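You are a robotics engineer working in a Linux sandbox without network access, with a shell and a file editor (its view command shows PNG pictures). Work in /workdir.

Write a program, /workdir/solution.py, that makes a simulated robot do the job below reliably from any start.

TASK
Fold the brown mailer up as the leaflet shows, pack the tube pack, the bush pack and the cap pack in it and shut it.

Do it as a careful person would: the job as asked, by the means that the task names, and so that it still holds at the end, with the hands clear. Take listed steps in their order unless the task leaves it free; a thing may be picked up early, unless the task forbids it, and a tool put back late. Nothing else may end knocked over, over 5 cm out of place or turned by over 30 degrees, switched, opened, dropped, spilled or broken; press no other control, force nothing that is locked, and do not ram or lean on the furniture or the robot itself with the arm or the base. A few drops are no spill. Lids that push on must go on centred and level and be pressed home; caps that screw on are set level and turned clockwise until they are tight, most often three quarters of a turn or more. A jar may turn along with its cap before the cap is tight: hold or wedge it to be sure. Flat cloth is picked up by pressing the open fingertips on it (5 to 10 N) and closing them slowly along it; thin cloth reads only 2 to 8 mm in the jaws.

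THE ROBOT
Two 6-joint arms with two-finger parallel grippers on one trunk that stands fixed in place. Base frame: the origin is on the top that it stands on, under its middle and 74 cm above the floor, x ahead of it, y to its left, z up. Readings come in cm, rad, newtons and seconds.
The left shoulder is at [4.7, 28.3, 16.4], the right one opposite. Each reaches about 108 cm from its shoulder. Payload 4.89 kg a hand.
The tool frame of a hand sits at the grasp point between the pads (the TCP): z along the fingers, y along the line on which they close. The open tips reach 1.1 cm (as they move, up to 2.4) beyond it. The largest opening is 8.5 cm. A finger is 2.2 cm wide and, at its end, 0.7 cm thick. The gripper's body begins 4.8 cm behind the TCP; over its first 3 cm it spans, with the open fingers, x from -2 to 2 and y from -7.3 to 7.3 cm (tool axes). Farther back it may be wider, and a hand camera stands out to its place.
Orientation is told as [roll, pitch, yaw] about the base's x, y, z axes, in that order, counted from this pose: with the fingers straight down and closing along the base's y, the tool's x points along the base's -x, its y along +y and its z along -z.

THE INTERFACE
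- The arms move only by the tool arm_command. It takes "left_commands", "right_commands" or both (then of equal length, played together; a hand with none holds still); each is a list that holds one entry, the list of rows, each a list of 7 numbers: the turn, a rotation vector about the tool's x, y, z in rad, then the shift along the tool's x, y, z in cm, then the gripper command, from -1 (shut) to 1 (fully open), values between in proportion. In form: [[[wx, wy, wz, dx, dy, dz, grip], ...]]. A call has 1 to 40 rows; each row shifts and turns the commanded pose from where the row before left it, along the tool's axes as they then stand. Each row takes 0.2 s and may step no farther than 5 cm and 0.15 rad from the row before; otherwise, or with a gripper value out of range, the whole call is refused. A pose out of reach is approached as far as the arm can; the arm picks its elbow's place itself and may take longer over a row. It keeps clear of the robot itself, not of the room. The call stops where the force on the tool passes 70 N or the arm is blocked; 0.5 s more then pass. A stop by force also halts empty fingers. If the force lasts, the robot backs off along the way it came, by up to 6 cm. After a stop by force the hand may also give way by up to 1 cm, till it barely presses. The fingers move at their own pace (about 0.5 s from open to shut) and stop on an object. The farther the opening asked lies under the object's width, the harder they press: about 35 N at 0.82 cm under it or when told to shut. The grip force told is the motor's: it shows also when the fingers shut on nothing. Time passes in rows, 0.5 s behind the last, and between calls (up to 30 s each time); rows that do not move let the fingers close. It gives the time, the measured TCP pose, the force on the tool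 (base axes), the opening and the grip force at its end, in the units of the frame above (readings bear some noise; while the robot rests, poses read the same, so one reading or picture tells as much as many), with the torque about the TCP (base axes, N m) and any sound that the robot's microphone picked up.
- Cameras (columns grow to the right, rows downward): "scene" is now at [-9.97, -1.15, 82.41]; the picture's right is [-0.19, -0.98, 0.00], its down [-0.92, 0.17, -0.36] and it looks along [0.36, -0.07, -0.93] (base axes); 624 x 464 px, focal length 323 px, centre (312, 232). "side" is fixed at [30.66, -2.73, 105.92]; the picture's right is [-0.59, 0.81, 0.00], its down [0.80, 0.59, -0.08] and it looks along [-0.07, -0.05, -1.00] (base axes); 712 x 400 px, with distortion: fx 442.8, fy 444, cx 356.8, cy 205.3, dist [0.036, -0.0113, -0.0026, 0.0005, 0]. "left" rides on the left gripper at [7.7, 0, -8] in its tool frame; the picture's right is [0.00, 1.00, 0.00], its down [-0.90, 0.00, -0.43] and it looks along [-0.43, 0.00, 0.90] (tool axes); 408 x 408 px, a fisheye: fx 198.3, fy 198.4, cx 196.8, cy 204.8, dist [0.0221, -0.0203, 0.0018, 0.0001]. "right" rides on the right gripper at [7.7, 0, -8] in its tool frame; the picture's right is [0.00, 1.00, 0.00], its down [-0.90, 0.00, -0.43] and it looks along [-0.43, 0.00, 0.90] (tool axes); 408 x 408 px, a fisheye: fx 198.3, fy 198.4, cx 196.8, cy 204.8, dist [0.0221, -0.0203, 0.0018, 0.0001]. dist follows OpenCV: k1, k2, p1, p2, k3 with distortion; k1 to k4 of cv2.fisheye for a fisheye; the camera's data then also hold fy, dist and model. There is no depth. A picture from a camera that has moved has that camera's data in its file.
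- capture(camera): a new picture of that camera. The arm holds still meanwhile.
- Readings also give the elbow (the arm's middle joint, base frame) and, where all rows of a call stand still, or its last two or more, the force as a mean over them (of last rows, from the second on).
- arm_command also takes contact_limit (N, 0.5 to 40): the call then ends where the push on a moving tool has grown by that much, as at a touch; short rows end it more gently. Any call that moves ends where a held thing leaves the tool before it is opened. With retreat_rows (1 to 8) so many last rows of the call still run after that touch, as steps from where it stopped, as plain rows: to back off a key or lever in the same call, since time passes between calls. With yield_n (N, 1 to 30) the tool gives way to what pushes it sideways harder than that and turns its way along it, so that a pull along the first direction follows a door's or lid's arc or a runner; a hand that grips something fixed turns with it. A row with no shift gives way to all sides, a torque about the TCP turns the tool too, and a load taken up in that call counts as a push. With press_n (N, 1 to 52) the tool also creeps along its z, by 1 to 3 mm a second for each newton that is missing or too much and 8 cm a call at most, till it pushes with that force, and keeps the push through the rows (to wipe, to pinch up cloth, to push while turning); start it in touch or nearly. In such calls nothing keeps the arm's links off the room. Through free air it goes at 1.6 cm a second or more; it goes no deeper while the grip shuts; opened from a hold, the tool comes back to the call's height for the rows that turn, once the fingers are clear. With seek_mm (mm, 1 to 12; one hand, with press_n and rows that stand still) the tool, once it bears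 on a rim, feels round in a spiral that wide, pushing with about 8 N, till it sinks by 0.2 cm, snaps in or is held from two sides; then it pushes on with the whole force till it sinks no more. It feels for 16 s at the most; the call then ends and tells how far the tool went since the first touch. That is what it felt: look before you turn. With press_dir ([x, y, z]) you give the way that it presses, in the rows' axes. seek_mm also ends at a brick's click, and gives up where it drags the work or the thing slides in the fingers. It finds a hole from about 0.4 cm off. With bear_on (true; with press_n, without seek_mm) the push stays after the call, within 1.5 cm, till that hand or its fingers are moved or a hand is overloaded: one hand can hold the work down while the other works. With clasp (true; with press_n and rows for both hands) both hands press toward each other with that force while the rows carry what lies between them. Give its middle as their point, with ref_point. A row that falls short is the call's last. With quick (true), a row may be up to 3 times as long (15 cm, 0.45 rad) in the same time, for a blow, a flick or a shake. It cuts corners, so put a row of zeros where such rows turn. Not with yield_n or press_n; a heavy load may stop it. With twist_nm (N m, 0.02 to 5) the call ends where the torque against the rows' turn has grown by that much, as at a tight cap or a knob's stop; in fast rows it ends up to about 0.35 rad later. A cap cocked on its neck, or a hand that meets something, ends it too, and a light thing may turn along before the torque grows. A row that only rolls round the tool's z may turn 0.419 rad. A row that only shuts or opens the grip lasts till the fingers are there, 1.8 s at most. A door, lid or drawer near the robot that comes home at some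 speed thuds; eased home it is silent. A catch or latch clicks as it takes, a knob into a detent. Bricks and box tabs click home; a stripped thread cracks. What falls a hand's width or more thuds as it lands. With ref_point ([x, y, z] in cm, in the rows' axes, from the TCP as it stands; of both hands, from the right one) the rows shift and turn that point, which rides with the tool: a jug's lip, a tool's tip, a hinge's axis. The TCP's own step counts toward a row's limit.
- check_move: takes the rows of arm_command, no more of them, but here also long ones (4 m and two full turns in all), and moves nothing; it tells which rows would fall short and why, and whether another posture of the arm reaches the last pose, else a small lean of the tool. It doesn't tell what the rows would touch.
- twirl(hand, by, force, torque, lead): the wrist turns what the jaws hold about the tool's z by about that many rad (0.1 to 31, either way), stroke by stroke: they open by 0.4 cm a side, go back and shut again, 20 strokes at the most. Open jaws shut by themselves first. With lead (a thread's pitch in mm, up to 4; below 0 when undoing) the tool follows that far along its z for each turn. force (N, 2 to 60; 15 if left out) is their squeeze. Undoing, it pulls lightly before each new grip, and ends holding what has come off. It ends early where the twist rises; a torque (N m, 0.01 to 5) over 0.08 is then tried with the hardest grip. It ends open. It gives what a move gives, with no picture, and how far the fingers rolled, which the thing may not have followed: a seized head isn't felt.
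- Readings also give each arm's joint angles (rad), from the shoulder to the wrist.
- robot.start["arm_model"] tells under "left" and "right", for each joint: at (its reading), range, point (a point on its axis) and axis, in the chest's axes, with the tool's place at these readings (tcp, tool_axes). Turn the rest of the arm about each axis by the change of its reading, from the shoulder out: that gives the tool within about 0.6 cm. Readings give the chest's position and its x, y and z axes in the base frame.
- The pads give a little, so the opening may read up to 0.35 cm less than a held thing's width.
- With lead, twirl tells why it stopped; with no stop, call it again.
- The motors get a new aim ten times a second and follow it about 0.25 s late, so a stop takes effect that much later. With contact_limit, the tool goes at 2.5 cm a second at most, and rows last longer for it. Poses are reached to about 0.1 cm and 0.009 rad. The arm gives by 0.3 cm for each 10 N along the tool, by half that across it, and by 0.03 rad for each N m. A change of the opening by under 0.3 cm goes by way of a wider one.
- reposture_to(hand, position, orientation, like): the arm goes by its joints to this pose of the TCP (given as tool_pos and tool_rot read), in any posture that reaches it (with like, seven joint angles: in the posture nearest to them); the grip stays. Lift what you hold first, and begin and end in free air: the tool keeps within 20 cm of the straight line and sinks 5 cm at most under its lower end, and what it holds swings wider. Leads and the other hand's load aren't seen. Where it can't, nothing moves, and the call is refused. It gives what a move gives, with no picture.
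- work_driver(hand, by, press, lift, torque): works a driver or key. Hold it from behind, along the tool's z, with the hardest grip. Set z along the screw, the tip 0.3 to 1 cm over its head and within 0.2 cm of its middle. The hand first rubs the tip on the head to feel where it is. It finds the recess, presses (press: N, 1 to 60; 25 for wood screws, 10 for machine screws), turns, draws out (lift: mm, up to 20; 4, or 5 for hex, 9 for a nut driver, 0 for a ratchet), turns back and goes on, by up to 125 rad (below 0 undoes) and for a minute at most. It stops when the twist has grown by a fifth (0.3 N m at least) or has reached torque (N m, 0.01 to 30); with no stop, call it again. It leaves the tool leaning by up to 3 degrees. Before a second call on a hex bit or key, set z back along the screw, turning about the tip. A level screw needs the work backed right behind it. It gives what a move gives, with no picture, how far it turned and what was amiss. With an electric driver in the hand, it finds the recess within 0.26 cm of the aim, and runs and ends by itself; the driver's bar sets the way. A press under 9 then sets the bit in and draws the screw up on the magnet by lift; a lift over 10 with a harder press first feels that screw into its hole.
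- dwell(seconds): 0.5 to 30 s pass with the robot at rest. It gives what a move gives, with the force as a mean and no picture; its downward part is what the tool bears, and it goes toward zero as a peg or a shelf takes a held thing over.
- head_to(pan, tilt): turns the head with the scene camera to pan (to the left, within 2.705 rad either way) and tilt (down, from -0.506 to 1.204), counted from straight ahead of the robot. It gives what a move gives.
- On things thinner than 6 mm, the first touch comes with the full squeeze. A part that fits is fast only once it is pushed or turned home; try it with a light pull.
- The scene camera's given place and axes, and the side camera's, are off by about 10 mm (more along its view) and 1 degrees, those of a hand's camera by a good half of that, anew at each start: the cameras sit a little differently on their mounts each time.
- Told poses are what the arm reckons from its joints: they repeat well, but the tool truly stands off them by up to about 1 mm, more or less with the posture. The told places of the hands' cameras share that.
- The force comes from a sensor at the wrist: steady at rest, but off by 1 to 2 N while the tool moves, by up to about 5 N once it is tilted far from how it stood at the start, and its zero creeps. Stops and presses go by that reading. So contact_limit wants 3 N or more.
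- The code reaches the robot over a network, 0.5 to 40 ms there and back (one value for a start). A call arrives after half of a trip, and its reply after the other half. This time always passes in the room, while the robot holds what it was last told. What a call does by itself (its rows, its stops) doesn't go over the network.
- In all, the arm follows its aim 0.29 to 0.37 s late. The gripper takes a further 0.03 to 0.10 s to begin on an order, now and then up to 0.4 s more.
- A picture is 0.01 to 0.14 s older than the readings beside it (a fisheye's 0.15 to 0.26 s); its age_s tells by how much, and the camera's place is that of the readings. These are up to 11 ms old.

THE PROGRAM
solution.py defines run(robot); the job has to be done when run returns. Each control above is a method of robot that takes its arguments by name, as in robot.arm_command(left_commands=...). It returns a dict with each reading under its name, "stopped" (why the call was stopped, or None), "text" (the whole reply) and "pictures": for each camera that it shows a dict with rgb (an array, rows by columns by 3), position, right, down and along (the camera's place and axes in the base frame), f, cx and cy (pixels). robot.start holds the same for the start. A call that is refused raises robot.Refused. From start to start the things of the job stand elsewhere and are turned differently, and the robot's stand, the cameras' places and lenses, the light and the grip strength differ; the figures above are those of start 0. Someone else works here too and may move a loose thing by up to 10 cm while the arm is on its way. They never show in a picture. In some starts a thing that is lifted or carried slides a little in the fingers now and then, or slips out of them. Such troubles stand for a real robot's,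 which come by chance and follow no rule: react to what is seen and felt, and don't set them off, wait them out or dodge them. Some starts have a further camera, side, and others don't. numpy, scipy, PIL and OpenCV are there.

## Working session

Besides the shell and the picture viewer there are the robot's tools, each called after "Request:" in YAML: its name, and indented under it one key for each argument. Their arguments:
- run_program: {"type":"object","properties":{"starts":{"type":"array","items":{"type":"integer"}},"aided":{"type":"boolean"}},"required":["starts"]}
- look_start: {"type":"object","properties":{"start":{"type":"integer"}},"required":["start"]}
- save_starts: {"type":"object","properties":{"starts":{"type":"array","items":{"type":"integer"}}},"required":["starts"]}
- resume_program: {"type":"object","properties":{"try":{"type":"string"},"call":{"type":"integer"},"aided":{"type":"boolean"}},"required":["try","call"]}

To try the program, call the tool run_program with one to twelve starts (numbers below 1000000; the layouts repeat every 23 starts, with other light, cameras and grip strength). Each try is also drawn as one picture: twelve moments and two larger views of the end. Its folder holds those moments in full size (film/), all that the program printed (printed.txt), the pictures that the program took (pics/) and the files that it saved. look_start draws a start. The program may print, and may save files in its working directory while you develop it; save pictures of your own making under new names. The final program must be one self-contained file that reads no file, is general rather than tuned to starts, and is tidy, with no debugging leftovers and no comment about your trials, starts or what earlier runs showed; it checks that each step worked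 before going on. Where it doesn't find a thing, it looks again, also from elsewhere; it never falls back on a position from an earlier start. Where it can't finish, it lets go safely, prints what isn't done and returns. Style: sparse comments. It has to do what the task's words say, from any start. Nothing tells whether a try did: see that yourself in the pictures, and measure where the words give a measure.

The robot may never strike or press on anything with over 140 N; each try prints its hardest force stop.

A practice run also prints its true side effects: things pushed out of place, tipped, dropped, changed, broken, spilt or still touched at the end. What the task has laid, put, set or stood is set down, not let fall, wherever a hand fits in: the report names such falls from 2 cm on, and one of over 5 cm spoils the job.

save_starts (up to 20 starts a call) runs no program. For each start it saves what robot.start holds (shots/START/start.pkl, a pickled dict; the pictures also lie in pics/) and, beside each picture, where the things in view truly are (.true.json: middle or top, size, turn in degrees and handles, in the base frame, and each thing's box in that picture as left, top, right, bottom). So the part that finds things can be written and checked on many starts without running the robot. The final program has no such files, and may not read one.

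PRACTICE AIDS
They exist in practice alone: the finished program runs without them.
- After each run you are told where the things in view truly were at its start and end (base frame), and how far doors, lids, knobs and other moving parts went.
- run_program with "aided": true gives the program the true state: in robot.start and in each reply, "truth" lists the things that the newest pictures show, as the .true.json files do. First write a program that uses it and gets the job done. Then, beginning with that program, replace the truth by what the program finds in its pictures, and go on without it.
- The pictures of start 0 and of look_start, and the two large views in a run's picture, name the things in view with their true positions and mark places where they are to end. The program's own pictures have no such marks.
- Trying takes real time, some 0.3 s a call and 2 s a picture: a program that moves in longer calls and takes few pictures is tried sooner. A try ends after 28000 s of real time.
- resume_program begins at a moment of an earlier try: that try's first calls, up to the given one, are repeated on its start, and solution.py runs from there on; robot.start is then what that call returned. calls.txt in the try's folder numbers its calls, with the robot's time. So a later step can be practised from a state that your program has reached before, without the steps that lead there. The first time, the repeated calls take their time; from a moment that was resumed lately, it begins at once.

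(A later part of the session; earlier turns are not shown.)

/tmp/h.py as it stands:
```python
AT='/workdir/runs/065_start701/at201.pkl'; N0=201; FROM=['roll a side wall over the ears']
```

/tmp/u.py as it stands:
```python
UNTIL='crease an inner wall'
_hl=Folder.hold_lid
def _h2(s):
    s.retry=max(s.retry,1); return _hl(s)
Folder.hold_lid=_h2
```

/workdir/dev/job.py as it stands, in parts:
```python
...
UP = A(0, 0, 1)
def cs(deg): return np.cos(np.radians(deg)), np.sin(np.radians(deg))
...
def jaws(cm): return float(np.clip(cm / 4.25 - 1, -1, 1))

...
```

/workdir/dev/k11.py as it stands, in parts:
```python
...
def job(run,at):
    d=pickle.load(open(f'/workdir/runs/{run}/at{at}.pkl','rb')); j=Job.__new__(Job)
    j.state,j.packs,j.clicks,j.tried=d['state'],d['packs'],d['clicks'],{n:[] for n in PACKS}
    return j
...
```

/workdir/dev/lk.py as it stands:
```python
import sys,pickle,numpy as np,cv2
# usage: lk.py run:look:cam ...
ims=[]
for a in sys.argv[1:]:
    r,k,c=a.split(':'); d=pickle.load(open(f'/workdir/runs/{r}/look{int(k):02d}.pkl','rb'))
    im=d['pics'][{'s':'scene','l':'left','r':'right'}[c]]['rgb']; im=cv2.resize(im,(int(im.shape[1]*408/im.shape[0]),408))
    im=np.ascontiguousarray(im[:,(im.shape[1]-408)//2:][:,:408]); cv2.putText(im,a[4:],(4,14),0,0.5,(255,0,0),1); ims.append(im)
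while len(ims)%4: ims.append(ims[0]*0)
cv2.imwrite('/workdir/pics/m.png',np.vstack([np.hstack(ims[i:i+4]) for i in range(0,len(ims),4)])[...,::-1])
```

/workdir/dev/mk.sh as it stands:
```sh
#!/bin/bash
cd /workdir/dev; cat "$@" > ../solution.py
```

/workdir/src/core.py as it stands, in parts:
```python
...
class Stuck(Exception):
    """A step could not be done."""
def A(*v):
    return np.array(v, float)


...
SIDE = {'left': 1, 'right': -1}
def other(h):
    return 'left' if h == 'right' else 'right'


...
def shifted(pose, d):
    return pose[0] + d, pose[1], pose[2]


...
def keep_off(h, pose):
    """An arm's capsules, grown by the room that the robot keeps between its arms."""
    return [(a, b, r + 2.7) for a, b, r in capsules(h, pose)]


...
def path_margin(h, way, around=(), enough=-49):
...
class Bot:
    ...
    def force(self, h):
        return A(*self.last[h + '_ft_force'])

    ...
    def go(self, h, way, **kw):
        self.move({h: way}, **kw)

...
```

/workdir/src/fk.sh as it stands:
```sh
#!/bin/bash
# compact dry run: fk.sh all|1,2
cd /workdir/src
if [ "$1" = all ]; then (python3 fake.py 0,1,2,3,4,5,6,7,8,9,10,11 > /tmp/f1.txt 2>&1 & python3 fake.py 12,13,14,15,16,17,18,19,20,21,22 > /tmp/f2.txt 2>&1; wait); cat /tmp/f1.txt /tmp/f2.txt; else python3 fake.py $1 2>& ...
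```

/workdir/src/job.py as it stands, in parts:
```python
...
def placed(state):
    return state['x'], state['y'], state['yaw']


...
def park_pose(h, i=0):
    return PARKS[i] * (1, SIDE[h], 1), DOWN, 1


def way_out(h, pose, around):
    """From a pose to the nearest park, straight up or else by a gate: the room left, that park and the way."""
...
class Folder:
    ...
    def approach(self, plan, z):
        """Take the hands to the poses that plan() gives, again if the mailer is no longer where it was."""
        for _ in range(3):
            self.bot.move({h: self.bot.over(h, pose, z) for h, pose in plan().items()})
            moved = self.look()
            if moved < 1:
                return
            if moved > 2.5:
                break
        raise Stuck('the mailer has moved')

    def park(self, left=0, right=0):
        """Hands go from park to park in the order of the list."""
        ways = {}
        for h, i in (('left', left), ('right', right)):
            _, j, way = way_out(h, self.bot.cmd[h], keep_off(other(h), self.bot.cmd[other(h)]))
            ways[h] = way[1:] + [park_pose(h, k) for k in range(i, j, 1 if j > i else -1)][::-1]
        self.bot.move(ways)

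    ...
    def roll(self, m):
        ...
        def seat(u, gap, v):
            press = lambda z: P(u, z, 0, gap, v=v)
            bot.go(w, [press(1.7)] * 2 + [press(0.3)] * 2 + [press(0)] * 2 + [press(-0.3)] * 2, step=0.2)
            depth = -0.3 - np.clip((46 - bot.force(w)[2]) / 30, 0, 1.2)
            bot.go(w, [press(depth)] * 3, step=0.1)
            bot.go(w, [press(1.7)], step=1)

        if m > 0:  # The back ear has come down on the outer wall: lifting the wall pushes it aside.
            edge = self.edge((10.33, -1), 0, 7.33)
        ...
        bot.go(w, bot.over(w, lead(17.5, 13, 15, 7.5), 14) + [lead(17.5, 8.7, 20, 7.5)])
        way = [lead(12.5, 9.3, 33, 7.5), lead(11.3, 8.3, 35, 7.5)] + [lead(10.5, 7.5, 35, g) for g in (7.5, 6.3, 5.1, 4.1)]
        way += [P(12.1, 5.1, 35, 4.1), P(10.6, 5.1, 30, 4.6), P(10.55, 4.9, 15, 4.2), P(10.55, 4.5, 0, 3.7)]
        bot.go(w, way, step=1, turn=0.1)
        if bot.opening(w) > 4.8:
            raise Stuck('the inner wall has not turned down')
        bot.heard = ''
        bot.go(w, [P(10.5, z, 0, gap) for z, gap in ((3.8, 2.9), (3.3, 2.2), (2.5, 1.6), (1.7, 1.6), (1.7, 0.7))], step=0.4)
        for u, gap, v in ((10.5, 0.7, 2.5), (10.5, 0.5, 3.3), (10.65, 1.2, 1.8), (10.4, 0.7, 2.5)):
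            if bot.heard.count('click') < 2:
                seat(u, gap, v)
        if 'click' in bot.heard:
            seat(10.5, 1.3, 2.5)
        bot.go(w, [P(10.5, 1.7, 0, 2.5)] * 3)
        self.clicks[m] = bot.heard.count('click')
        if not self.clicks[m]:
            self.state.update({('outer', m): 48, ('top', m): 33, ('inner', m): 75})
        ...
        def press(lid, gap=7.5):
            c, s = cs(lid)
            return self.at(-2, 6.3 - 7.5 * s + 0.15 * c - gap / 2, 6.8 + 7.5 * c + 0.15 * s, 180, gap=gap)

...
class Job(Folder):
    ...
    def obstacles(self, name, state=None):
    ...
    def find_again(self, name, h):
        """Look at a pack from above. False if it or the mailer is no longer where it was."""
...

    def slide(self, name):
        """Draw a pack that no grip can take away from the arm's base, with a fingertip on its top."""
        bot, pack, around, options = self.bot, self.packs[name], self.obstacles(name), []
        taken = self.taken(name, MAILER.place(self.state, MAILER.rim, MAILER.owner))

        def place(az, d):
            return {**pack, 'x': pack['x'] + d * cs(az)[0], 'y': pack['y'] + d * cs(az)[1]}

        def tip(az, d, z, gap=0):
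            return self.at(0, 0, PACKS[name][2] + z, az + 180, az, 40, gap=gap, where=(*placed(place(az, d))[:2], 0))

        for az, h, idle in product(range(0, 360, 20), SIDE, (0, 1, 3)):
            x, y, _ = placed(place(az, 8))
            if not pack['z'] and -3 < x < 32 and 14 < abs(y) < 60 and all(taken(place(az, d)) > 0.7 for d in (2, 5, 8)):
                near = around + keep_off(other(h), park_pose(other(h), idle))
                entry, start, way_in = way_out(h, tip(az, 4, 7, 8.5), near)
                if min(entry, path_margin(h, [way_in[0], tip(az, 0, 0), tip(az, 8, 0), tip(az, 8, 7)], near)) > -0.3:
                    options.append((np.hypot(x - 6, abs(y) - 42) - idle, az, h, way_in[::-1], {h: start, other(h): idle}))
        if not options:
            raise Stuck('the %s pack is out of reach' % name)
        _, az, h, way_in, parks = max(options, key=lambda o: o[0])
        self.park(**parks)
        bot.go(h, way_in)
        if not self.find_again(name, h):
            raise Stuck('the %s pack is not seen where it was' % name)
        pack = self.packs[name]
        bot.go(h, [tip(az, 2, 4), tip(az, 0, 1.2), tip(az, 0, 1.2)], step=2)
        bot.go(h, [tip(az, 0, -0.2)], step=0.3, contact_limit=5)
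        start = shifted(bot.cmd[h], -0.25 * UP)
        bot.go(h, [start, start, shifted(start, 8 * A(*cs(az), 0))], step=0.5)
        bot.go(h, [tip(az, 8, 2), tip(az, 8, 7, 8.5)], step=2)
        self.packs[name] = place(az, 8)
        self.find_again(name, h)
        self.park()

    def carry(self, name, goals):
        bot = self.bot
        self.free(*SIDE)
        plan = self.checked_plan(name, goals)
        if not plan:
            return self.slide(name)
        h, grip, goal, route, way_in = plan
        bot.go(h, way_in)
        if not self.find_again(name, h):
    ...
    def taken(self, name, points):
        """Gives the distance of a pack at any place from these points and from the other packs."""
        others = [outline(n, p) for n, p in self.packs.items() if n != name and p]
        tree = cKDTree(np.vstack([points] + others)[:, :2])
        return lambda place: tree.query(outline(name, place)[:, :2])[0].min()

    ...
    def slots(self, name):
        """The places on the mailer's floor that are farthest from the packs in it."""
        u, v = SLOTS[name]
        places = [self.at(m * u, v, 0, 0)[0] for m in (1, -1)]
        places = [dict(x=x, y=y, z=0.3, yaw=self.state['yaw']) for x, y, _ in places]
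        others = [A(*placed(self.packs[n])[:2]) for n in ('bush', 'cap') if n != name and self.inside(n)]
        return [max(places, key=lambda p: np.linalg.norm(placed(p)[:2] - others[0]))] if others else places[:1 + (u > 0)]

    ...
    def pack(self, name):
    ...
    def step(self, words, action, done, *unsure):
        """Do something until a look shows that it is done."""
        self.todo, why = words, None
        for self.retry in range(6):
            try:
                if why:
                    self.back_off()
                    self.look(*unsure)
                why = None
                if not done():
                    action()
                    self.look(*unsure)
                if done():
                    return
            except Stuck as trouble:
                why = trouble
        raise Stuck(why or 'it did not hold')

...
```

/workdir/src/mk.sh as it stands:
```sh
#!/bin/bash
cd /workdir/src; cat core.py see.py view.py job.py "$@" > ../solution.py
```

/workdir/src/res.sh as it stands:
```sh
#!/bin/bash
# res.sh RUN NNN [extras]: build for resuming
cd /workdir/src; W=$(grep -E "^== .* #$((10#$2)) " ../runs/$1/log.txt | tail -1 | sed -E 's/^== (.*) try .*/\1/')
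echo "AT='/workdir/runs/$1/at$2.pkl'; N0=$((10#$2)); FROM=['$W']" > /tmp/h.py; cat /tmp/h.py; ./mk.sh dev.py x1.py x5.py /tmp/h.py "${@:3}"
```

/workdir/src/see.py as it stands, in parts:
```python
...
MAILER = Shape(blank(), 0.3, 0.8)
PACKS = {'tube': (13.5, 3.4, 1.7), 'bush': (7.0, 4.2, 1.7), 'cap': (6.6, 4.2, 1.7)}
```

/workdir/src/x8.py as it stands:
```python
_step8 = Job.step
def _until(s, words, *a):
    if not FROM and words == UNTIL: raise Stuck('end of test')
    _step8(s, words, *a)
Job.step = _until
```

```bash
cd /workdir/src; cp job.py job_068.py.bak; python3 - <<'E'
def rep(f,*pairs):
    s=open(f).read()
    for a,b in pairs:
        assert s.count(a)==1,(f,a)
        s=s.replace(a,b)
    open(f,'w').write(s)
rep('job.py',("""            bot.go(w, [press(depth)] * 3, step=0.1)
""","""            bot.go(w, [press(depth)] * 3, step=0.1)
            if gap > 1 and bot.heard.count('click') < 2:  # Shutting the jaws slides the tabs over to their slots.
                bot.go(w, [(*bot.cmd[w][:2], jaws(cm)) for cm in (0.8, 0.8, 0.4, 0.4, 0.1, 0.1, 0.1, gap, gap)])
"""),
("((10.5, 0.7, 2.5), (10.5, 0.5, 3.3), (10.65, 1.2, 1.8), (10.4, 0.7, 2.5))","((10.5, 0.7, 2.5), (10.6, 1.3, 2.5), (10.4, 0.7, 2.5), (10.65, 1.2, 1.8), (10.5, 0.5, 3.3))"))
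E
echo "UNTIL='crease an inner wall'" > /tmp/u.py; ./res.sh 068_start1000 156 x8.py /tmp/u.py
```

```text
AT='/workdir/runs/068_start1000/at156.pkl'; N0=156; FROM=['roll a side wall over the ears']
```

Request:
resume_program:
  try: "068_start1000"
  call: 156
  aided: true

```text
start 1000: the program ran to its end; ended at 344 s after 35 calls; force stops 0; side effects: none; picture: runs/069_start1000/film.png
truly, at the start (base frame, cm): brown mailer middle [22.5, 7.4, 0.2], turned 106.0 degrees; tube pack middle [19.4, -41.3, 0.9], turned -107.0 degrees; brown mailer inside top [22.1, 7.3, 0.3], turned 106.0 degrees; bush pack middle [29.8, 40.9, 0.9], turned 144.0 degrees; cap pack middle [29.5, 30.4, 0.9], turned 43.0 degrees; brown mailer left front ear middle [34.7, -2.1, 0.2], turned to -0.0 degrees (shut 90.0, open 0.0); brown mailer front wall middle [31.3, 10.0, 0.2], turned to 0.0 degrees (shut 90.0, open 0.0); brown mailer left wall top middle [27.3, -9.1, 0.2], turned to 0.0 degrees (shut 90.0, open 0.0); brown mailer left outer wall middle [26.3, -5.6, 0.2], turned to -0.0 degrees (shut 90.0, open 0.0); brown mailer left inner wall middle [28.3, -12.4, 0.2], turned to 0.0 degrees (shut 90.0, open 0.0); brown mailer right front ear middle [27.6, 22.1, 0.2], turned to -0.0 degrees (shut 90.0, open 0.0)
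truly, at the end (base frame, cm): brown mailer middle [30.3, -0.1, 0.2], turned 90.0 degrees; tube pack middle [19.4, -41.3, 0.9], turned -107.0 degrees; brown mailer inside top [29.9, -0.1, 0.3], turned 90.0 degrees; bush pack middle [29.8, 40.9, 0.9], turned 144.0 degrees; cap pack middle [31.8, -34.5, 0.9], turned -90.0 degrees; brown mailer left lid wing middle [23.4, -11.7, 12.4], turned to 0.4 degrees (shut 90.0, open 0.0); brown mailer right lid wing middle [23.6, 11.5, 12.4], turned to 0.9 degrees (shut 90.0, open 0.0); brown mailer right wall top middle [30.4, 9.9, 6.7], turned to 87.4 degrees (shut 90.0, open 0.0); brown mailer left inner wall middle [30.1, -20.9, 0.3], turned to 0.3 degrees (shut 90.0, open 0.0); brown mailer left front ear middle [33.8, -10.2, 3.5], turned to 88.3 degrees (shut 90.0, open 0.0); brown mailer left wall top middle [30.2, -17.3, 0.2], turned to -0.0 degrees (shut 90.0, open 0.0); brown mailer right front ear middle [34.0, 9.8, 3.5], turned to 89.5 degrees (shut 90.0, open 0.0); brown mailer right outer wall middle [30.4, 10.2, 3.4], turned to 89.5 degrees (shut 90.0, open 0.0); brown mailer right inner wall middle [30.4, 9.5, 3.5], turned to 92.0 degrees (shut 90.0, open 0.0); brown mailer tuck flap middle [23.0, -0.1, 21.0], turned to 1.5 degrees (shut 90.0, open 0.0); brown mailer left back ear middle [26.6, -10.8, 3.5], turned to 74.0 degrees (shut 90.0, open 0.0)
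truly, parts that move: brown mailer left front ear turns from 90 (shut) to 0 (open) degrees: -0 at the start, -22.3 to 151.6 on the way, 88.3 at the end; brown mailer front wall turns from 90 (shut) to 0 (open) degrees: 0 at the start, -17.9 to 146.1 on the way, 84.3 at the end; brown mailer left wall top turns from 90 (shut) to 0 (open) degrees: 0 at the start, -0.4 to 0 on the way, -0 at the end; brown mailer left outer wall turns from 90 (shut) to 0 (open) degrees: -0 at the start, -1.9 to 0.5 on the way, 0 at the end; brown mailer left inner wall turns from 90 (shut) to 0 (open) degrees: 0 at the start, 0 to 0.5 on the way, 0.3 at the end; brown mailer right front ear turns from 90 (shut) to 0 (open) degrees: -0 at the start, -22.3 to 147.9 on the way, 89.5 at the end; brown mailer right outer wall turns from 90 (shut) to 0 (open) degrees: -0 at the start, -0.1 to 90.4 on the way, 89.5 at the end; brown mailer right wall top turns from 90 (shut) to 0 (open) degrees: 0 at the start, -0.1 to 89.8 on the way, 87.4 at the end
```

```bash
cd /workdir; sed -n '/roll+2[0-9]/,$p' runs/069_start1000/log.txt | cut -c1-120
```

```text
#168 roll+20 l BE+=87 O+=78   
#169 roll+21 l BE+=78 O+=41   
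#173 look 2 q0.88 err 0.03,0.09,0.4   
#174 roll+24 l @31.0,-0.2,89   
#175 roll+27 l @30.7,-0.3,89 FE+=89 BE+=89 O+=87 T+=6 I+=124   
#176 roll+31 l F-3,-4,10 op0.92 BA=84 O+=90 T+=58 I+=121   
#177 seat+2 l e0.1,-0.0,1.0 F-2,-1,36 op0.92 T+=70 I+=110   
#178 seat+4 l e0.1,-0.0,1.2 F-4,-1,43 op0.92 T+=82 I+=99  heard: click, click 
#179 seat+7 l e-0.2,0.2,-0.4 F1,5,-8 op0.95 @30.5,0.2,89 TU=4   
#180 seat+2 l e0.1,-0.1,0.7 F-3,-1,23 @30.3,-0.1,89 T+=85 I+=95   
#181 seat+4 l e0.2,-0.1,1.3 F-6,1,43 T+=90 I+=91   
#182 seat+7 l   
#183 roll+37 l   
#184 hold_wall+1 l op0.95   
#185 leave+2 r LI=1   
#189 look 3 q0.94 err 0.16,0.08,0.3   
   STUCK end of test
FAILED roll a side wall over the ears
#190 withdraw+5 l   
#191 park+6 l r   
real 135
```

```bash
cd /workdir/src; ./res.sh 068_start1000 156 x8.py /tmp/u.py; sed -i 's/((10.5, 0.7, 2.5), (10.6, 1.3, 2.5), (10.4/((10.6, 1.3, 2.5), (10.5, 0.7, 2.5), (10.4/' ../solution.py; grep -c '((10.6, 1.3, 2.5), (10.5' ../solution.py
```

```text
AT='/workdir/runs/068_start1000/at156.pkl'; N0=156; FROM=['roll a side wall over the ears']
1
```

Request:
resume_program:
  try: "068_start1000"
  call: 156
  aided: true

```text
start 1000: the program ran to its end; ended at 354 s after 36 calls; force stops 0; side effects: none; picture: runs/070_start1000/film.png
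truly, at the start (base frame, cm): brown mailer middle [22.5, 7.4, 0.2], turned 106.0 degrees; tube pack middle [19.4, -41.3, 0.9], turned -107.0 degrees; brown mailer inside top [22.1, 7.3, 0.3], turned 106.0 degrees; bush pack middle [29.8, 40.9, 0.9], turned 144.0 degrees; cap pack middle [29.5, 30.4, 0.9], turned 43.0 degrees; brown mailer left front ear middle [34.7, -2.1, 0.2], turned to -0.0 degrees (shut 90.0, open 0.0); brown mailer front wall middle [31.3, 10.0, 0.2], turned to 0.0 degrees (shut 90.0, open 0.0); brown mailer left wall top middle [27.3, -9.1, 0.2], turned to 0.0 degrees (shut 90.0, open 0.0); brown mailer left outer wall middle [26.3, -5.6, 0.2], turned to -0.0 degrees (shut 90.0, open 0.0); brown mailer left inner wall middle [28.3, -12.4, 0.2], turned to 0.0 degrees (shut 90.0, open 0.0); brown mailer right front ear middle [27.6, 22.1, 0.2], turned to -0.0 degrees (shut 90.0, open 0.0)
truly, at the end (base frame, cm): brown mailer middle [30.6, -0.3, 0.2], turned 89.0 degrees; tube pack middle [19.4, -41.3, 0.9], turned -107.0 degrees; brown mailer inside top [30.2, -0.3, 0.3], turned 89.0 degrees; bush pack middle [29.8, 40.9, 0.9], turned 144.0 degrees; cap pack middle [31.8, -34.5, 0.9], turned -90.0 degrees; brown mailer right lid wing middle [23.9, 11.5, 12.4], turned to 0.9 degrees (shut 90.0, open 0.0); brown mailer left lid wing middle [23.5, -11.8, 12.4], turned to 0.4 degrees (shut 90.0, open 0.0); brown mailer right wall top middle [30.7, 9.8, 6.7], turned to 87.5 degrees (shut 90.0, open 0.0); brown mailer left inner wall middle [30.3, -21.0, 0.2], turned to 0.2 degrees (shut 90.0, open 0.0); brown mailer left front ear middle [34.0, -10.4, 3.5], turned to 88.3 degrees (shut 90.0, open 0.0); brown mailer left wall top middle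 [30.3, -17.4, 0.2], turned to -0.2 degrees (shut 90.0, open 0.0); brown mailer right front ear middle [34.3, 9.7, 3.5], turned to 89.5 degrees (shut 90.0, open 0.0); brown mailer right outer wall middle [30.8, 10.1, 3.4], turned to 89.5 degrees (shut 90.0, open 0.0); brown mailer right inner wall middle [30.7, 9.4, 3.5], turned to 91.9 degrees (shut 90.0, open 0.0); brown mailer tuck flap middle [23.2, -0.1, 21.0], turned to 1.4 degrees (shut 90.0, open 0.0); brown mailer left back ear middle [26.8, -10.9, 3.5], turned to 73.9 degrees (shut 90.0, open 0.0)
truly, parts that move: brown mailer left front ear turns from 90 (shut) to 0 (open) degrees: -0 at the start, -0 to 89.8 on the way, 88.3 at the end; brown mailer front wall turns from 90 (shut) to 0 (open) degrees: 0 at the start, 0 to 85.2 on the way, 84.3 at the end; brown mailer left wall top turns from 90 (shut) to 0 (open) degrees: 0 at the start, -0.4 to 0 on the way, -0.2 at the end; brown mailer left outer wall turns from 90 (shut) to 0 (open) degrees: -0 at the start, -0 to -0 on the way, 0 at the end; brown mailer left inner wall turns from 90 (shut) to 0 (open) degrees: 0 at the start, 0 to 0.4 on the way, 0.2 at the end; brown mailer right front ear turns from 90 (shut) to 0 (open) degrees: -0 at the start, -0 to 90.8 on the way, 89.5 at the end; brown mailer left back ear turns from 90 (shut) to 0 (open) degrees: 74.1 at the start, 73.9 to 74.2 on the way, 73.9 at the end; brown mailer right inner wall turns from 90 (shut) to 0 (open) degrees: 74 at the start, 73.5 to 123.1 on the way, 91.9 at the end
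```

```bash
cd /workdir; sed -n '/roll+27/,$p' runs/070_start1000/log.txt | cut -c1-120
```

```text
#175 roll+27 l FE+=89 BE+=89 O+=88 T+=6 I+=123   
#176 roll+31 l F-1,-2,4 op0.92 T+=58   
#177 seat+2 l e0.1,-0.1,0.8 F-4,-0,29 T+=70 I+=107   
#178 seat+4 l e0.2,-0.1,1.3 F-7,0,44   
#179 seat+6 l e0.2,-0.1,1.1 F-6,-1,39 T+=88 I+=93  heard: click, click 
#180 seat+7 l BA=84   
#181 seat+2 l e0.1,-0.1,0.7 F-3,-1,23 @30.8,-0.3,89   
#182 seat+4 l e0.2,-0.1,1.3 F-7,-0,43   
#183 seat+7 l   
#184 roll+37 l   
#185 hold_wall+1 l op0.95   
#186 leave+2 r LI=1 TU=1   
#190 look 3 q0.94 err 0.14,0.10,-0.0   
   STUCK end of test
FAILED roll a side wall over the ears
#191 withdraw+5 l   
#192 park+6 l r   
real 120
```

```bash
cd /workdir/src; python3 - <<'E'
def rep(f,*pairs):
    s=open(f).read()
    for a,b in pairs:
        assert s.count(a)==1,(f,a)
        s=s.replace(a,b)
    open(f,'w').write(s)
rep('job.py',("""        start = shifted(bot.cmd[h], -0.25 * UP)
        bot.go(h, [start, start, shifted(start, 8 * A(*cs(az), 0))], step=0.5)
""","""        for _ in range(3):
            if bot.force(h)[2] < 7:
                bot.go(h, [shifted(bot.cmd[h], -0.25 * UP)] * 2)
        bot.go(h, [shifted(bot.cmd[h], 8 * A(*cs(az), 0))], step=0.5)
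"""),
("        for self.retry in range(6):\n            try:\n","        for attempt in range(8):\n            self.retry = min(attempt, 4)\n            try:\n"))
E
echo "UNTIL='push the tube pack to the back'" > /tmp/u.py; ./res.sh 068_start1003 204 x8.py /tmp/u.py
```

```text
AT='/workdir/runs/068_start1003/at204.pkl'; N0=204; FROM=['pack the tube pack']
```

Request:
resume_program:
  try: "068_start1003"
  call: 204
  aided: true

```text
start 1003: the program ran to its end; ended at 445 s after 65 calls; force stops 0; side effects: none; picture: runs/071_start1003/film.png
truly, at the start (base frame, cm): brown mailer middle [28.3, -0.1, 0.2], turned 112.0 degrees; tube pack middle [20.3, -38.3, 0.9], turned -66.0 degrees; brown mailer inside top [28.0, -0.3, 0.3], turned 112.0 degrees; bush pack middle [33.7, 33.8, 0.9], turned -144.0 degrees; cap pack middle [9.0, 24.4, 0.9], turned -53.0 degrees; brown mailer left front ear middle [41.4, -8.5, 0.2], turned to -0.0 degrees (shut 90.0, open 0.0); brown mailer left inner wall middle [36.0, -19.4, 0.2], turned to 0.0 degrees (shut 90.0, open 0.0); brown mailer left wall top middle [34.7, -16.1, 0.2], turned to 0.0 degrees (shut 90.0, open 0.0); brown mailer left outer wall middle [33.3, -12.8, 0.2], turned to -0.0 degrees (shut 90.0, open 0.0); brown mailer front wall middle [36.8, 3.2, 0.2], turned to 0.0 degrees (shut 90.0, open 0.0)
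truly, at the end (base frame, cm): brown mailer middle [29.4, -0.1, 0.2], turned 89.0 degrees; tube pack middle [29.7, -0.1, 1.2], turned -90.0 degrees; brown mailer inside top [29.0, -0.1, 0.3], turned 89.0 degrees; bush pack middle [33.7, 33.8, 0.9], turned -144.0 degrees; cap pack middle [9.0, 24.4, 0.9], turned -53.0 degrees; brown mailer right lid wing middle [22.6, 11.6, 12.4], turned to 0.5 degrees (shut 90.0, open 0.0); brown mailer left lid wing middle [22.4, -11.6, 12.4], turned to 0.7 degrees (shut 90.0, open 0.0); brown mailer left wall top middle [29.3, -10.1, 6.7], turned to 89.6 degrees (shut 90.0, open 0.0); brown mailer right wall top middle [29.6, 10.0, 6.7], turned to 87.2 degrees (shut 90.0, open 0.0); brown mailer left front ear middle [32.9, -10.1, 3.5], turned to 89.5 degrees (shut 90.0, open 0.0); brown mailer right front ear middle [33.1, 9.9, 3.5], turned to 89.5 degrees (shut 90.0, open 0.0); brown mailer left outer wall middle [29.3, -10.4, 3.4], turned to 89.5 degrees (shut 90.0, open 0.0); brown mailer right outer wall middle [29.6, 10.3, 3.4], turned to 89.5 degrees (shut 90.0, open 0.0); brown mailer left inner wall middle [29.3, -9.7, 3.5], turned to 89.8 degrees (shut 90.0, open 0.0); brown mailer right inner wall middle [29.6, 9.6, 3.5], turned to 92.1 degrees (shut 90.0, open 0.0); brown mailer tuck flap middle [21.9, 0.0, 21.0], turned to 1.4 degrees (shut 90.0, open 0.0)
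truly, parts that move: brown mailer left front ear turns from 90 (shut) to 0 (open) degrees: -0 at the start, -24.3 to 151.8 on the way, 89.5 at the end; brown mailer left inner wall turns from 90 (shut) to 0 (open) degrees: 0 at the start, 0 to 146 on the way, 89.8 at the end; brown mailer left wall top turns from 90 (shut) to 0 (open) degrees: 0 at the start, -0.3 to 91 on the way, 89.6 at the end; brown mailer left outer wall turns from 90 (shut) to 0 (open) degrees: -0 at the start, -0 to 91.5 on the way, 89.5 at the end; brown mailer front wall turns from 90 (shut) to 0 (open) degrees: 0 at the start, -18.4 to 146.9 on the way, 84.6 at the end; brown mailer right front ear turns from 90 (shut) to 0 (open) degrees: -0 at the start, -24.3 to 147.5 on the way, 89.5 at the end; brown mailer left back ear turns from 90 (shut) to 0 (open) degrees: 0 at the start, 0 to 133.5 on the way, 89.5 at the end; brown mailer right outer wall turns from 90 (shut) to 0 (open) degrees: -0 at the start, -2 to 90.5 on the way, 89.5 at the end
```

```bash
cd /workdir; cut -c1-120 runs/071_start1003/log.txt | head -50; F='^#[0-9]+ [a-z_]+\+[0-9]+( [lr]( op[0-9.]+)?)+ *$'; grep -v -E "$F" runs/068_start1004/log.txt | sed -n '/pack the cap pack try 0/,/try 2/p' | cut -c1-130
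```

```text
== pack the tube pack try 0 #204 t=355
#205 withdraw+5 l @29.4,-0.1,89 FE+=90 BE+=90 O+=90 T+=87 I+=92 FE-=90 O-=90 T-=90 I-=90   
   plan tube 20,-38,114 None 0.6s
#206 park+6 l r e0.1,-0.1,-0.2   
#207 slide+22 r BE-=90   
#211 look 0 q0.89 err 0.05,0.33,0.5   
   find tube 0 20.5,-38.1,114 err 0.25,0.20,0.0 z0.9
#212 slide+26 r   
   STOP stopped in row 4 (right hand): the force on the tool changed by as much as was asked; the 
#213 slide+27 r   
#214 slide+30 r F-1,0,8   
#215 slide+31 r   
#216 slide+32 r   
#220 look 1 q0.89 err 0.07,0.33,0.5   
   find tube 1 None None
   find tube 1 20.5,-38.3,114 err 0.22,0.04,0.0 z0.9
#221 park+6 l r   
#225 look 2 q0.90 err 0.13,0.28,0.7   
== pack the tube pack try 1 #225 t=381
   plan tube 21,-38,114 None 0.6s
#226 park+6 l r   
#227 slide+22 r   
#231 look 3 q0.89 err 0.06,0.32,0.5   
   find tube 3 20.6,-38.2,114 err 0.27,0.09,0.0 z0.9
#232 slide+26 r   
   STOP stopped in row 4 (right hand): the force on the tool changed by as much as was asked; the 
#233 slide+27 r   
#234 slide+30 r F-1,1,8   
#235 slide+31 r   
#236 slide+32 r   
#240 look 4 q0.89 err 0.07,0.33,0.6   
   find tube 4 24.6,-36.7,114 err 0.34,0.12,-1.0 z0.9
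   find tube 4 24.6,-36.7,114 err 0.29,0.07,-1.0 z0.9
#241 park+6 l r   
#245 look 5 q0.91 err 0.13,0.29,0.6   
== pack the tube pack try 2 #245 t=405
   plan tube 25,-37,114 left c0 t15 a4 goal[29.8, 0.2, 89.6] r0 [0, 1] gate[33.0, -24.0] 1.3s
#246 park+6 l r FR=85 BA=85   
#248 carry+7 l   
#252 look 6 q0.87 err 0.03,0.12,0.5   
   find tube 6 24.4,-36.5,114 err 0.09,0.27,-1.0 z0.9
#253 carry+20 l   
#254 carry+21 l   
#255 carry+25 l op3.41   
#256 carry+28 l op3.41   
#257 carry+28 l op3.41   
#258 carry+28 l op3.41   
#259 lower+3 l op3.41   
   STOP stopped in row 15 (left hand): the force on the tool changed by as much as was asked; the 
#260 lower+4 l op3.41   
== pack the cap pack try 0 #286 t=483
   plan cap 32,35,90 left c0 t15 a0 goal[31.0, -4.3, 90.7] r0 [0, 0] gate[32.0, 32.0] 0.5s
#293 look 33 q0.81 err -0.05,-0.15,-0.2   
   find cap 33 None None
   find cap 33 37.3,39.2,96 err -0.10,-0.10,-1.0 z0.9
   STUCK the cap pack is not seen where it was
#299 look 34 q0.85 err 0.03,-0.21,-0.7   
== pack the cap pack try 1 #299 t=500
   plan cap 37,39,96 left c90 t0 a0 goal[31.8, 24.0, 90.0] r0 [0, 0] gate[37.0, 39.0] 0.7s
#306 look 35 q0.81 err -0.06,-0.15,-0.2   
   find cap 35 37.5,38.9,98 err 0.10,-0.35,0.5 z0.9
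   STOP stopped in row 6 (left hand): the force on the tool changed by as much as was asked; the c
#319 look 36 q0.84 err 0.01,-0.20,-0.6   
   find cap 36 31.8,23.9,90 err 0.15,-0.20,0.0 z0.9
#324 look 37 q0.85 err 0.02,-0.20,-0.6   
== pack the cap pack try 2 #324 t=526
```

```bash
cd /workdir; for f in $(grep -l "slide+" runs/*/log.txt); do echo "## $f"; grep -E -B3 -A9 "slide\+2[67] " $f | grep -E "slide\+(2[7-9]|3)|find" | cut -c1-90 | uniq | head -8; done 2>/dev/null | tail -50; python3 dev/lk.py 071_start1003:0:r 071_start1003:1:r 071_start1003:0:s 071_start1003:4:r
```

```text
## runs/059_start244/log.txt
   find tube 24 20.4,-38.1,114 err 0.10,0.20,0.0 z0.9
#206 slide+27 r F0,2,3   
#207 slide+29 r F-3,1,11   
#208 slide+30 r   
   find tube 25 None None
   find tube 25 27.7,-35.5,111 err 0.07,0.14,-1.0 z0.9
## runs/064_start695/log.txt
   find bush 5 24.6,40.4,150 err -0.25,-0.10,-1.0 z0.9
#45 slide+27 l   
#46 slide+29 l e-0.1,-0.1,0.2 F-6,-3,7   
#47 slide+30 l F-2,-0,-2   
   find bush 6 30.8,45.6,152 err -0.07,-0.01,0.5 z0.9
## runs/064_start704/log.txt
   find tube 24 20.3,-38.0,112 err -0.00,0.25,-1.5 z0.9
#206 slide+27 r   
#207 slide+29 r e-0.1,-0.0,0.3 F-4,-5,8   
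#208 slide+30 r   
   find tube 25 27.3,-35.1,110 err -0.18,0.39,2.5 z0.9
## runs/068_start1003/log.txt
   find tube 25 20.5,-38.2,114 err 0.25,0.05,0.0 z0.9
#213 slide+27 r   
#214 slide+29 r   
#215 slide+30 r   
   find tube 26 None None
   find tube 26 20.7,-38.2,114 err 0.37,0.14,0.0 z0.9
   find tube 28 20.6,-38.3,114 err 0.27,0.04,0.0 z0.9
#232 slide+27 r   
## runs/071_start1003/log.txt
   find tube 0 20.5,-38.1,114 err 0.25,0.20,0.0 z0.9
#213 slide+27 r   
#214 slide+30 r F-1,0,8   
#215 slide+31 r   
#216 slide+32 r   
   find tube 1 None None
   find tube 1 20.5,-38.3,114 err 0.22,0.04,0.0 z0.9
   find tube 3 20.6,-38.2,114 err 0.27,0.09,0.0 z0.9
```

```bash
cd /workdir; cat dev/k11.py | head -30; cat > dev/k16.py <<'E'
exec(open('/workdir/dev/k11.py').read().split("if __name__")[0])
for run,at,name in (('068_start1003','204','tube'),('064_start695','037','bush')):
    j=job(run,at); pack=j.packs[name]; print(pack); around=j.obstacles(name)
    for turn in (0,90,180,270):
      az=pack['yaw']+turn; d0=-(PACKS[name][turn%180//90]/2+2.5)
      for lean in (20,30,40,50):
       for cam in (180,0,90,270):
        tip=lambda d,z,gap=0: j.at(0,0,z,az+cam,az,lean,gap=gap,where=(pack['x']+d*cs(az)[0],pack['y']+d*cs(az)[1],0))
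        for h in SIDE:
            m=max(path_margin(h,[tip(4,8.7,8.5),tip(d0,4),tip(d0,1.2),tip(d0+8,1.2),tip(d0+8,8)],around+keep_off(other(h),park_pose(other(h),i))) for i in (0,1,3))
            if m>-1: print(name,round(az%360),lean,cam,h,round(m,1))
E
python3 dev/k16.py
```

```text
import sys,pickle,time
src='/workdir/src/'
exec(''.join(open(src+f).read() for f in ('core.py','see.py','view.py','job.py')))
def job(run,at):
    d=pickle.load(open(f'/workdir/runs/{run}/at{at}.pkl','rb')); j=Job.__new__(Job)
    j.state,j.packs,j.clicks,j.tried=d['state'],d['packs'],d['clicks'],{n:[] for n in PACKS}
    return j
if __name__=='__main__':
  for at,name in (('037','bush'),('056','cap')):
    j=job('064_start695',at); print(name,[(s['x'],s['y']) for s in j.spots(name)])
    taken=j.taken(name,j.swept())
    for x in (31.8,25,18,12):
        row=''
        for y in list(range(56,16,-4))+list(range(-20,-57,-4)):
            s=dict(x=x,y=y,z=0,yaw=90)
            if taken(s)<2.8: row+=' %d:x'%y
            else:
                p=j.plan_carry(name,[s]); row+=' %d:%s'%(y,p[0][0].upper() if p else '-')
        print(x,row,flush=True)
{'x': np.float64(20.34999999999997), 'y': np.float64(-37.89999999999988), 'yaw': np.float64(114.0), 'z': 0}
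tube 24 20 0 left 0.4
tube 24 30 0 left 0.6
tube 24 30 0 right -0.1
tube 24 30 90 left 0.4
tube 24 30 270 right -0.7
tube 24 40 180 left 0.4
tube 24 40 180 right -0.1
tube 24 40 0 left 0.8
tube 24 40 0 right 0.8
tube 24 40 90 left 0.6
tube 24 40 90 right 0.6
tube 24 40 270 left -0.1
tube 24 40 270 right 0.6
tube 24 50 180 left 0.9
tube 24 50 180 right 0.9
tube 24 50 0 left 0.6
tube 24 50 0 right 0.6
tube 24 50 90 left 0.8
tube 24 50 90 right 0.8
tube 24 50 270 left 0.8
tube 24 50 270 right 0.8
{'x': np.float64(24.849999999999962), 'y': np.float64(40.50000000000044), 'yaw': np.float64(153.0), 'z': 0}
bush 333 20 180 right -0.8
bush 333 20 0 right 2.9
bush 333 20 270 right 1.7
bush 333 30 180 left 0.9
bush 333 30 180 right 1.3
bush 333 30 0 left 1.6
bush 333 30 0 right 3.2
bush 333 30 90 left 1.6
bush 333 30 270 left -0.2
bush 333 30 270 right 3.0
bush 333 40 180 left 3.0
bush 333 40 180 right 2.9
bush 333 40 0 left 1.4
bush 333 40 0 right 1.4
bush 333 40 90 left 2.1
bush 333 40 270 left 2.1
bush 333 40 270 right 2.1
bush 333 50 180 left -0.0
bush 333 50 180 right 0.1
bush 333 50 0 left -0.9
bush 333 50 0 right -0.9
bush 333 50 90 left -0.0
bush 333 50 90 right 0.1
bush 333 50 270 left -0.0
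bush 333 50 270 right 0.1
bush 63 30 0 left -1.0
bush 63 40 0 left -0.2
bush 63 50 0 left -0.7
bush 63 50 90 left -0.8
bush 63 50 270 left -0.8
```

```bash
cd /workdir/src; python3 - <<'E'
s=open('job.py').read()
a=s.index('    def slide(self, name):'); b=s.index('    def carry(self, name, goals):')
s=s[:a]+'''    def slide(self, name):
        """Draw a pack that no grip can take away from the arm's base, with a fingertip behind it or else on its top."""
        bot, pack, around, options = self.bot, self.packs[name], self.obstacles(name), []
        taken, (length, width, height) = self.taken(name, MAILER.place(self.state, MAILER.rim, MAILER.owner)), PACKS[name]
        touches = [(pack['yaw'] + 90 * i, -2.5 - size / 2, 1.1) for i, size in enumerate((length, width) * 2)]
        touches += [(az, 0, height) for az in range(0, 360, 20)]

        def place(az, d):
            return {**pack, 'x': pack['x'] + d * cs(az)[0], 'y': pack['y'] + d * cs(az)[1]}

        def tip(az, d, z, gap=0):
            return self.at(0, 0, z, az + 180, az, 40, gap=gap, where=(*placed(place(az, d))[:2], 0))

        for (az, d, z), h, idle in product(touches, SIDE, (0, 1, 3)):
            x, y, _ = placed(place(az, 8))
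            if not pack['z'] and -3 < x < 32 and 14 < abs(y) < 60 and all(taken(place(az, s)) > 0.7 for s in (d, 2, 5, 8)):
                near = around + keep_off(other(h), park_pose(other(h), idle))
                entry, start, way_in = way_out(h, tip(az, 4, 8.7, 8.5), near)
                way = [way_in[0], tip(az, d, 5), tip(az, d, z), tip(az, d + 8, z), tip(az, d + 8, 8.7)]
                if min(entry, path_margin(h, way, near)) > -0.3:
                    worth = np.hypot(x - 6, abs(y) - 42) - idle + 6 * (d < 0)
                    options.append((worth, az, d, z, h, way_in[::-1], {h: start, other(h): idle}))
        if not options:
            raise Stuck('the %s pack is out of reach' % name)
        _, az, d, z, h, way_in, parks = max(options, key=lambda o: o[0])
        self.park(**parks)
        bot.go(h, way_in)
        if not self.find_again(name, h):
            raise Stuck('the %s pack is not seen where it was' % name)
        pack = self.packs[name]
        bot.go(h, [tip(az, d, 5)] + [tip(az, d, z + 1.2)] * 2, step=2)
        bot.go(h, [tip(az, d, z)], step=0.3, contact_limit=5)
        for _ in range(0 if d else 3):
            if bot.force(h)[2] < 7:
                bot.go(h, [shifted(bot.cmd[h], -0.25 * UP)] * 2)
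        bot.go(h, [shifted(bot.cmd[h], 8 * A(*cs(az), 0))], step=0.5)
        bot.go(h, [tip(az, d + 7.5, 4), tip(az, d + 8, 8.7, 8.5), way_in[-1]], step=2)
        self.packs[name] = place(az, 7.5)
        self.find_again(name, h)
        self.park()

'''+s[b:]
open('job.py','w').write(s)
E
./res.sh 068_start1003 204 x8.py /tmp/u.py
```

```text
AT='/workdir/runs/068_start1003/at204.pkl'; N0=204; FROM=['pack the tube pack']
```

Request:
resume_program:
  try: "068_start1003"
  call: 204
  aided: true

```text
start 1003: the program ran to its end; ended at 462 s after 76 calls; force stops 0; side effects: none; picture: runs/072_start1003/film.png
truly, at the start (base frame, cm): brown mailer middle [28.3, -0.1, 0.2], turned 112.0 degrees; tube pack middle [20.3, -38.3, 0.9], turned -66.0 degrees; brown mailer inside top [28.0, -0.3, 0.3], turned 112.0 degrees; bush pack middle [33.7, 33.8, 0.9], turned -144.0 degrees; cap pack middle [9.0, 24.4, 0.9], turned -53.0 degrees; brown mailer left front ear middle [41.4, -8.5, 0.2], turned to -0.0 degrees (shut 90.0, open 0.0); brown mailer left inner wall middle [36.0, -19.4, 0.2], turned to 0.0 degrees (shut 90.0, open 0.0); brown mailer left wall top middle [34.7, -16.1, 0.2], turned to 0.0 degrees (shut 90.0, open 0.0); brown mailer left outer wall middle [33.3, -12.8, 0.2], turned to -0.0 degrees (shut 90.0, open 0.0); brown mailer front wall middle [36.8, 3.2, 0.2], turned to 0.0 degrees (shut 90.0, open 0.0)
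truly, at the end (base frame, cm): brown mailer middle [29.5, 0.0, 0.2], turned 89.0 degrees; tube pack middle [30.0, 0.5, 1.2], turned -91.0 degrees; brown mailer inside top [29.1, 0.0, 0.3], turned 89.0 degrees; bush pack middle [33.7, 33.8, 0.9], turned -144.0 degrees; cap pack middle [9.0, 24.4, 0.9], turned -53.0 degrees; brown mailer right lid wing middle [22.5, 11.7, 12.4], turned to 0.5 degrees (shut 90.0, open 0.0); brown mailer left lid wing middle [22.2, -11.6, 12.4], turned to 0.7 degrees (shut 90.0, open 0.0); brown mailer left wall top middle [29.3, -10.1, 6.7], turned to 89.6 degrees (shut 90.0, open 0.0); brown mailer right wall top middle [29.6, 10.0, 6.7], turned to 87.2 degrees (shut 90.0, open 0.0); brown mailer left front ear middle [32.9, -10.1, 3.5], turned to 89.5 degrees (shut 90.0, open 0.0); brown mailer right front ear middle [33.2, 9.9, 3.5], turned to 89.5 degrees (shut 90.0, open 0.0); brown mailer left outer wall middle [29.3, -10.4, 3.4], turned to 89.5 degrees (shut 90.0, open 0.0); brown mailer right outer wall middle [29.6, 10.3, 3.4], turned to 89.5 degrees (shut 90.0, open 0.0); brown mailer left inner wall middle [29.4, -9.7, 3.5], turned to 89.8 degrees (shut 90.0, open 0.0); brown mailer right inner wall middle [29.6, 9.6, 3.5], turned to 92.1 degrees (shut 90.0, open 0.0); brown mailer right back ear middle [26.0, 10.0, 3.5], turned to 89.5 degrees (shut 90.0, open 0.0)
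truly, parts that move: brown mailer left front ear turns from 90 (shut) to 0 (open) degrees: -0 at the start, -0 to 89.5 on the way, 89.5 at the end; brown mailer left inner wall turns from 90 (shut) to 0 (open) degrees: 0 at the start, 0 to 89.8 on the way, 89.8 at the end; brown mailer left wall top turns from 90 (shut) to 0 (open) degrees: 0 at the start, 0 to 89.6 on the way, 89.6 at the end; brown mailer left outer wall turns from 90 (shut) to 0 (open) degrees: -0 at the start, -0 to 89.5 on the way, 89.5 at the end; brown mailer front wall turns from 90 (shut) to 0 (open) degrees: 0 at the start, 0 to 84.6 on the way, 84.6 at the end; brown mailer right wall top turns from 90 (shut) to 0 (open) degrees: 88.4 at the start, 87.2 to 88.4 on the way, 87.2 at the end; brown mailer right inner wall turns from 90 (shut) to 0 (open) degrees: 92 at the start, 92 to 92.1 on the way, 92.1 at the end; brown mailer right outer wall turns from 90 (shut) to 0 (open) degrees: 90 at the start, 89.5 to 90 on the way, 89.5 at the end
```

```bash
cd /workdir; cut -c1-120 runs/072_start1003/log.txt | head -50
```

```text
== pack the tube pack try 0 #204 t=355
#205 withdraw+5 l @29.4,-0.1,89 FE+=90 BE+=90 O+=90 T+=87 I+=92 FE-=90 O-=90 T-=90 I-=90   
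   plan tube 20,-38,114 None 0.8s
#206 park+6 l r e0.1,-0.1,-0.2 BE-=90   
#207 slide+26 r   
#211 look 0 q0.89 err 0.01,0.30,0.4   
   find tube 0 20.5,-38.1,114 err 0.25,0.20,0.0 z0.9
   MARGIN slide+30 right 6 8 0.0 [ 18.1 -39.2   4.1]
#212 slide+30 r   
   MARGIN slide+31 right 1 5 0.0 [ 18.1 -39.2   3.8]
#213 slide+31 r   
   MARGIN slide+35 right 0 17 0.1 [ 18.1 -39.2   2.9]
#214 slide+35 r   
#215 slide+36 r   
#219 look 1 q0.89 err 0.02,0.29,0.4   
   find tube 1 26.9,-34.2,140 err 0.20,-0.05,2.5 z0.9
#220 park+6 l r   
#224 look 2 q0.91 err 0.10,0.27,0.7   
== pack the tube pack try 1 #224 t=382
   plan tube 27,-34,140 right c0 t15 a-4 goal[29.8, 0.2, 89.7] r0 [0, 0] gate[32.0, -39.0] 1.0s
#225 park+6 l r   
#227 carry+7 r   
#231 look 3 q0.89 err 0.03,0.29,0.4   
   find tube 3 27.0,-34.4,136 err 0.25,-0.25,-0.5 z0.9
#232 carry+20 r   
#233 carry+21 r   
#234 carry+25 r op3.41   
#235 carry+28 r op3.41   
#237 carry+28 r FR=85 BA=85   
   STUCK the tube pack is not in the jaws
#238 withdraw+5 r   
#239 park+6 l r   
#243 look 4 q0.91 err 0.12,0.25,0.8   
== pack the tube pack try 2 #243 t=407
#244 park+6 l r   
#245 inspect+3 l   
#249 look 5 q0.93 err 0.19,0.14,0.5   
   find tube 5 None None
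#250 park+6 l r   
#251 seek+5 l r   
   find tube 6 30.4,-26.8,106 err 0.15,0.05,-0.5 z0.9
#256 park+6 l r   
   plan tube 30,-27,106 right c0 t-15 a0 goal[29.9, 0.0, 89.5] r0 [0, 0] gate[30.0, -24.0] 1.0s
#257 park+6 l r   
#259 carry+7 r   
#263 look 7 q0.90 err 0.05,0.30,0.3   
   find tube 7 30.3,-27.2,106 err 0.05,-0.30,-0.5 z0.9
#264 carry+20 r   
#265 carry+21 r   
#266 carry+25 r op3.41   
```

```bash
cd /workdir/src; ./mk.sh dev.py x1.py; ./fk.sh 9,14,20 | tail -3; ./mk.sh; python3 -c "import ast;ast.parse(open('../solution.py').read())"; tail -12 ../solution.py; grep -n -E "open\(|pickle|log\(|truth" ../solution.py; md5sum ../solution.py
```

```text
 | 9: t=619 | 14: plan tube 20,-38,-66 None 0.7s; t=510 | 20: t=600 | 


def run(robot):
    job = Job(robot)
    try:
        job.run()
    except (Stuck, robot.Refused) as trouble:
        print('Not done: %s (%s), nor the steps after it.' % (job.todo, trouble))
        try:
            job.back_off()
        except (Stuck, robot.Refused):
            print('The hands could not be taken fully clear.')
428:        blue, yellow, glow = -warm * light, (rgb[..., 1] - rgb[..., 2]) / 3, np.log(light.clip(0.5))
b97180c613d512a5bdd0717c9d9ab9cc  ../solution.py
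```

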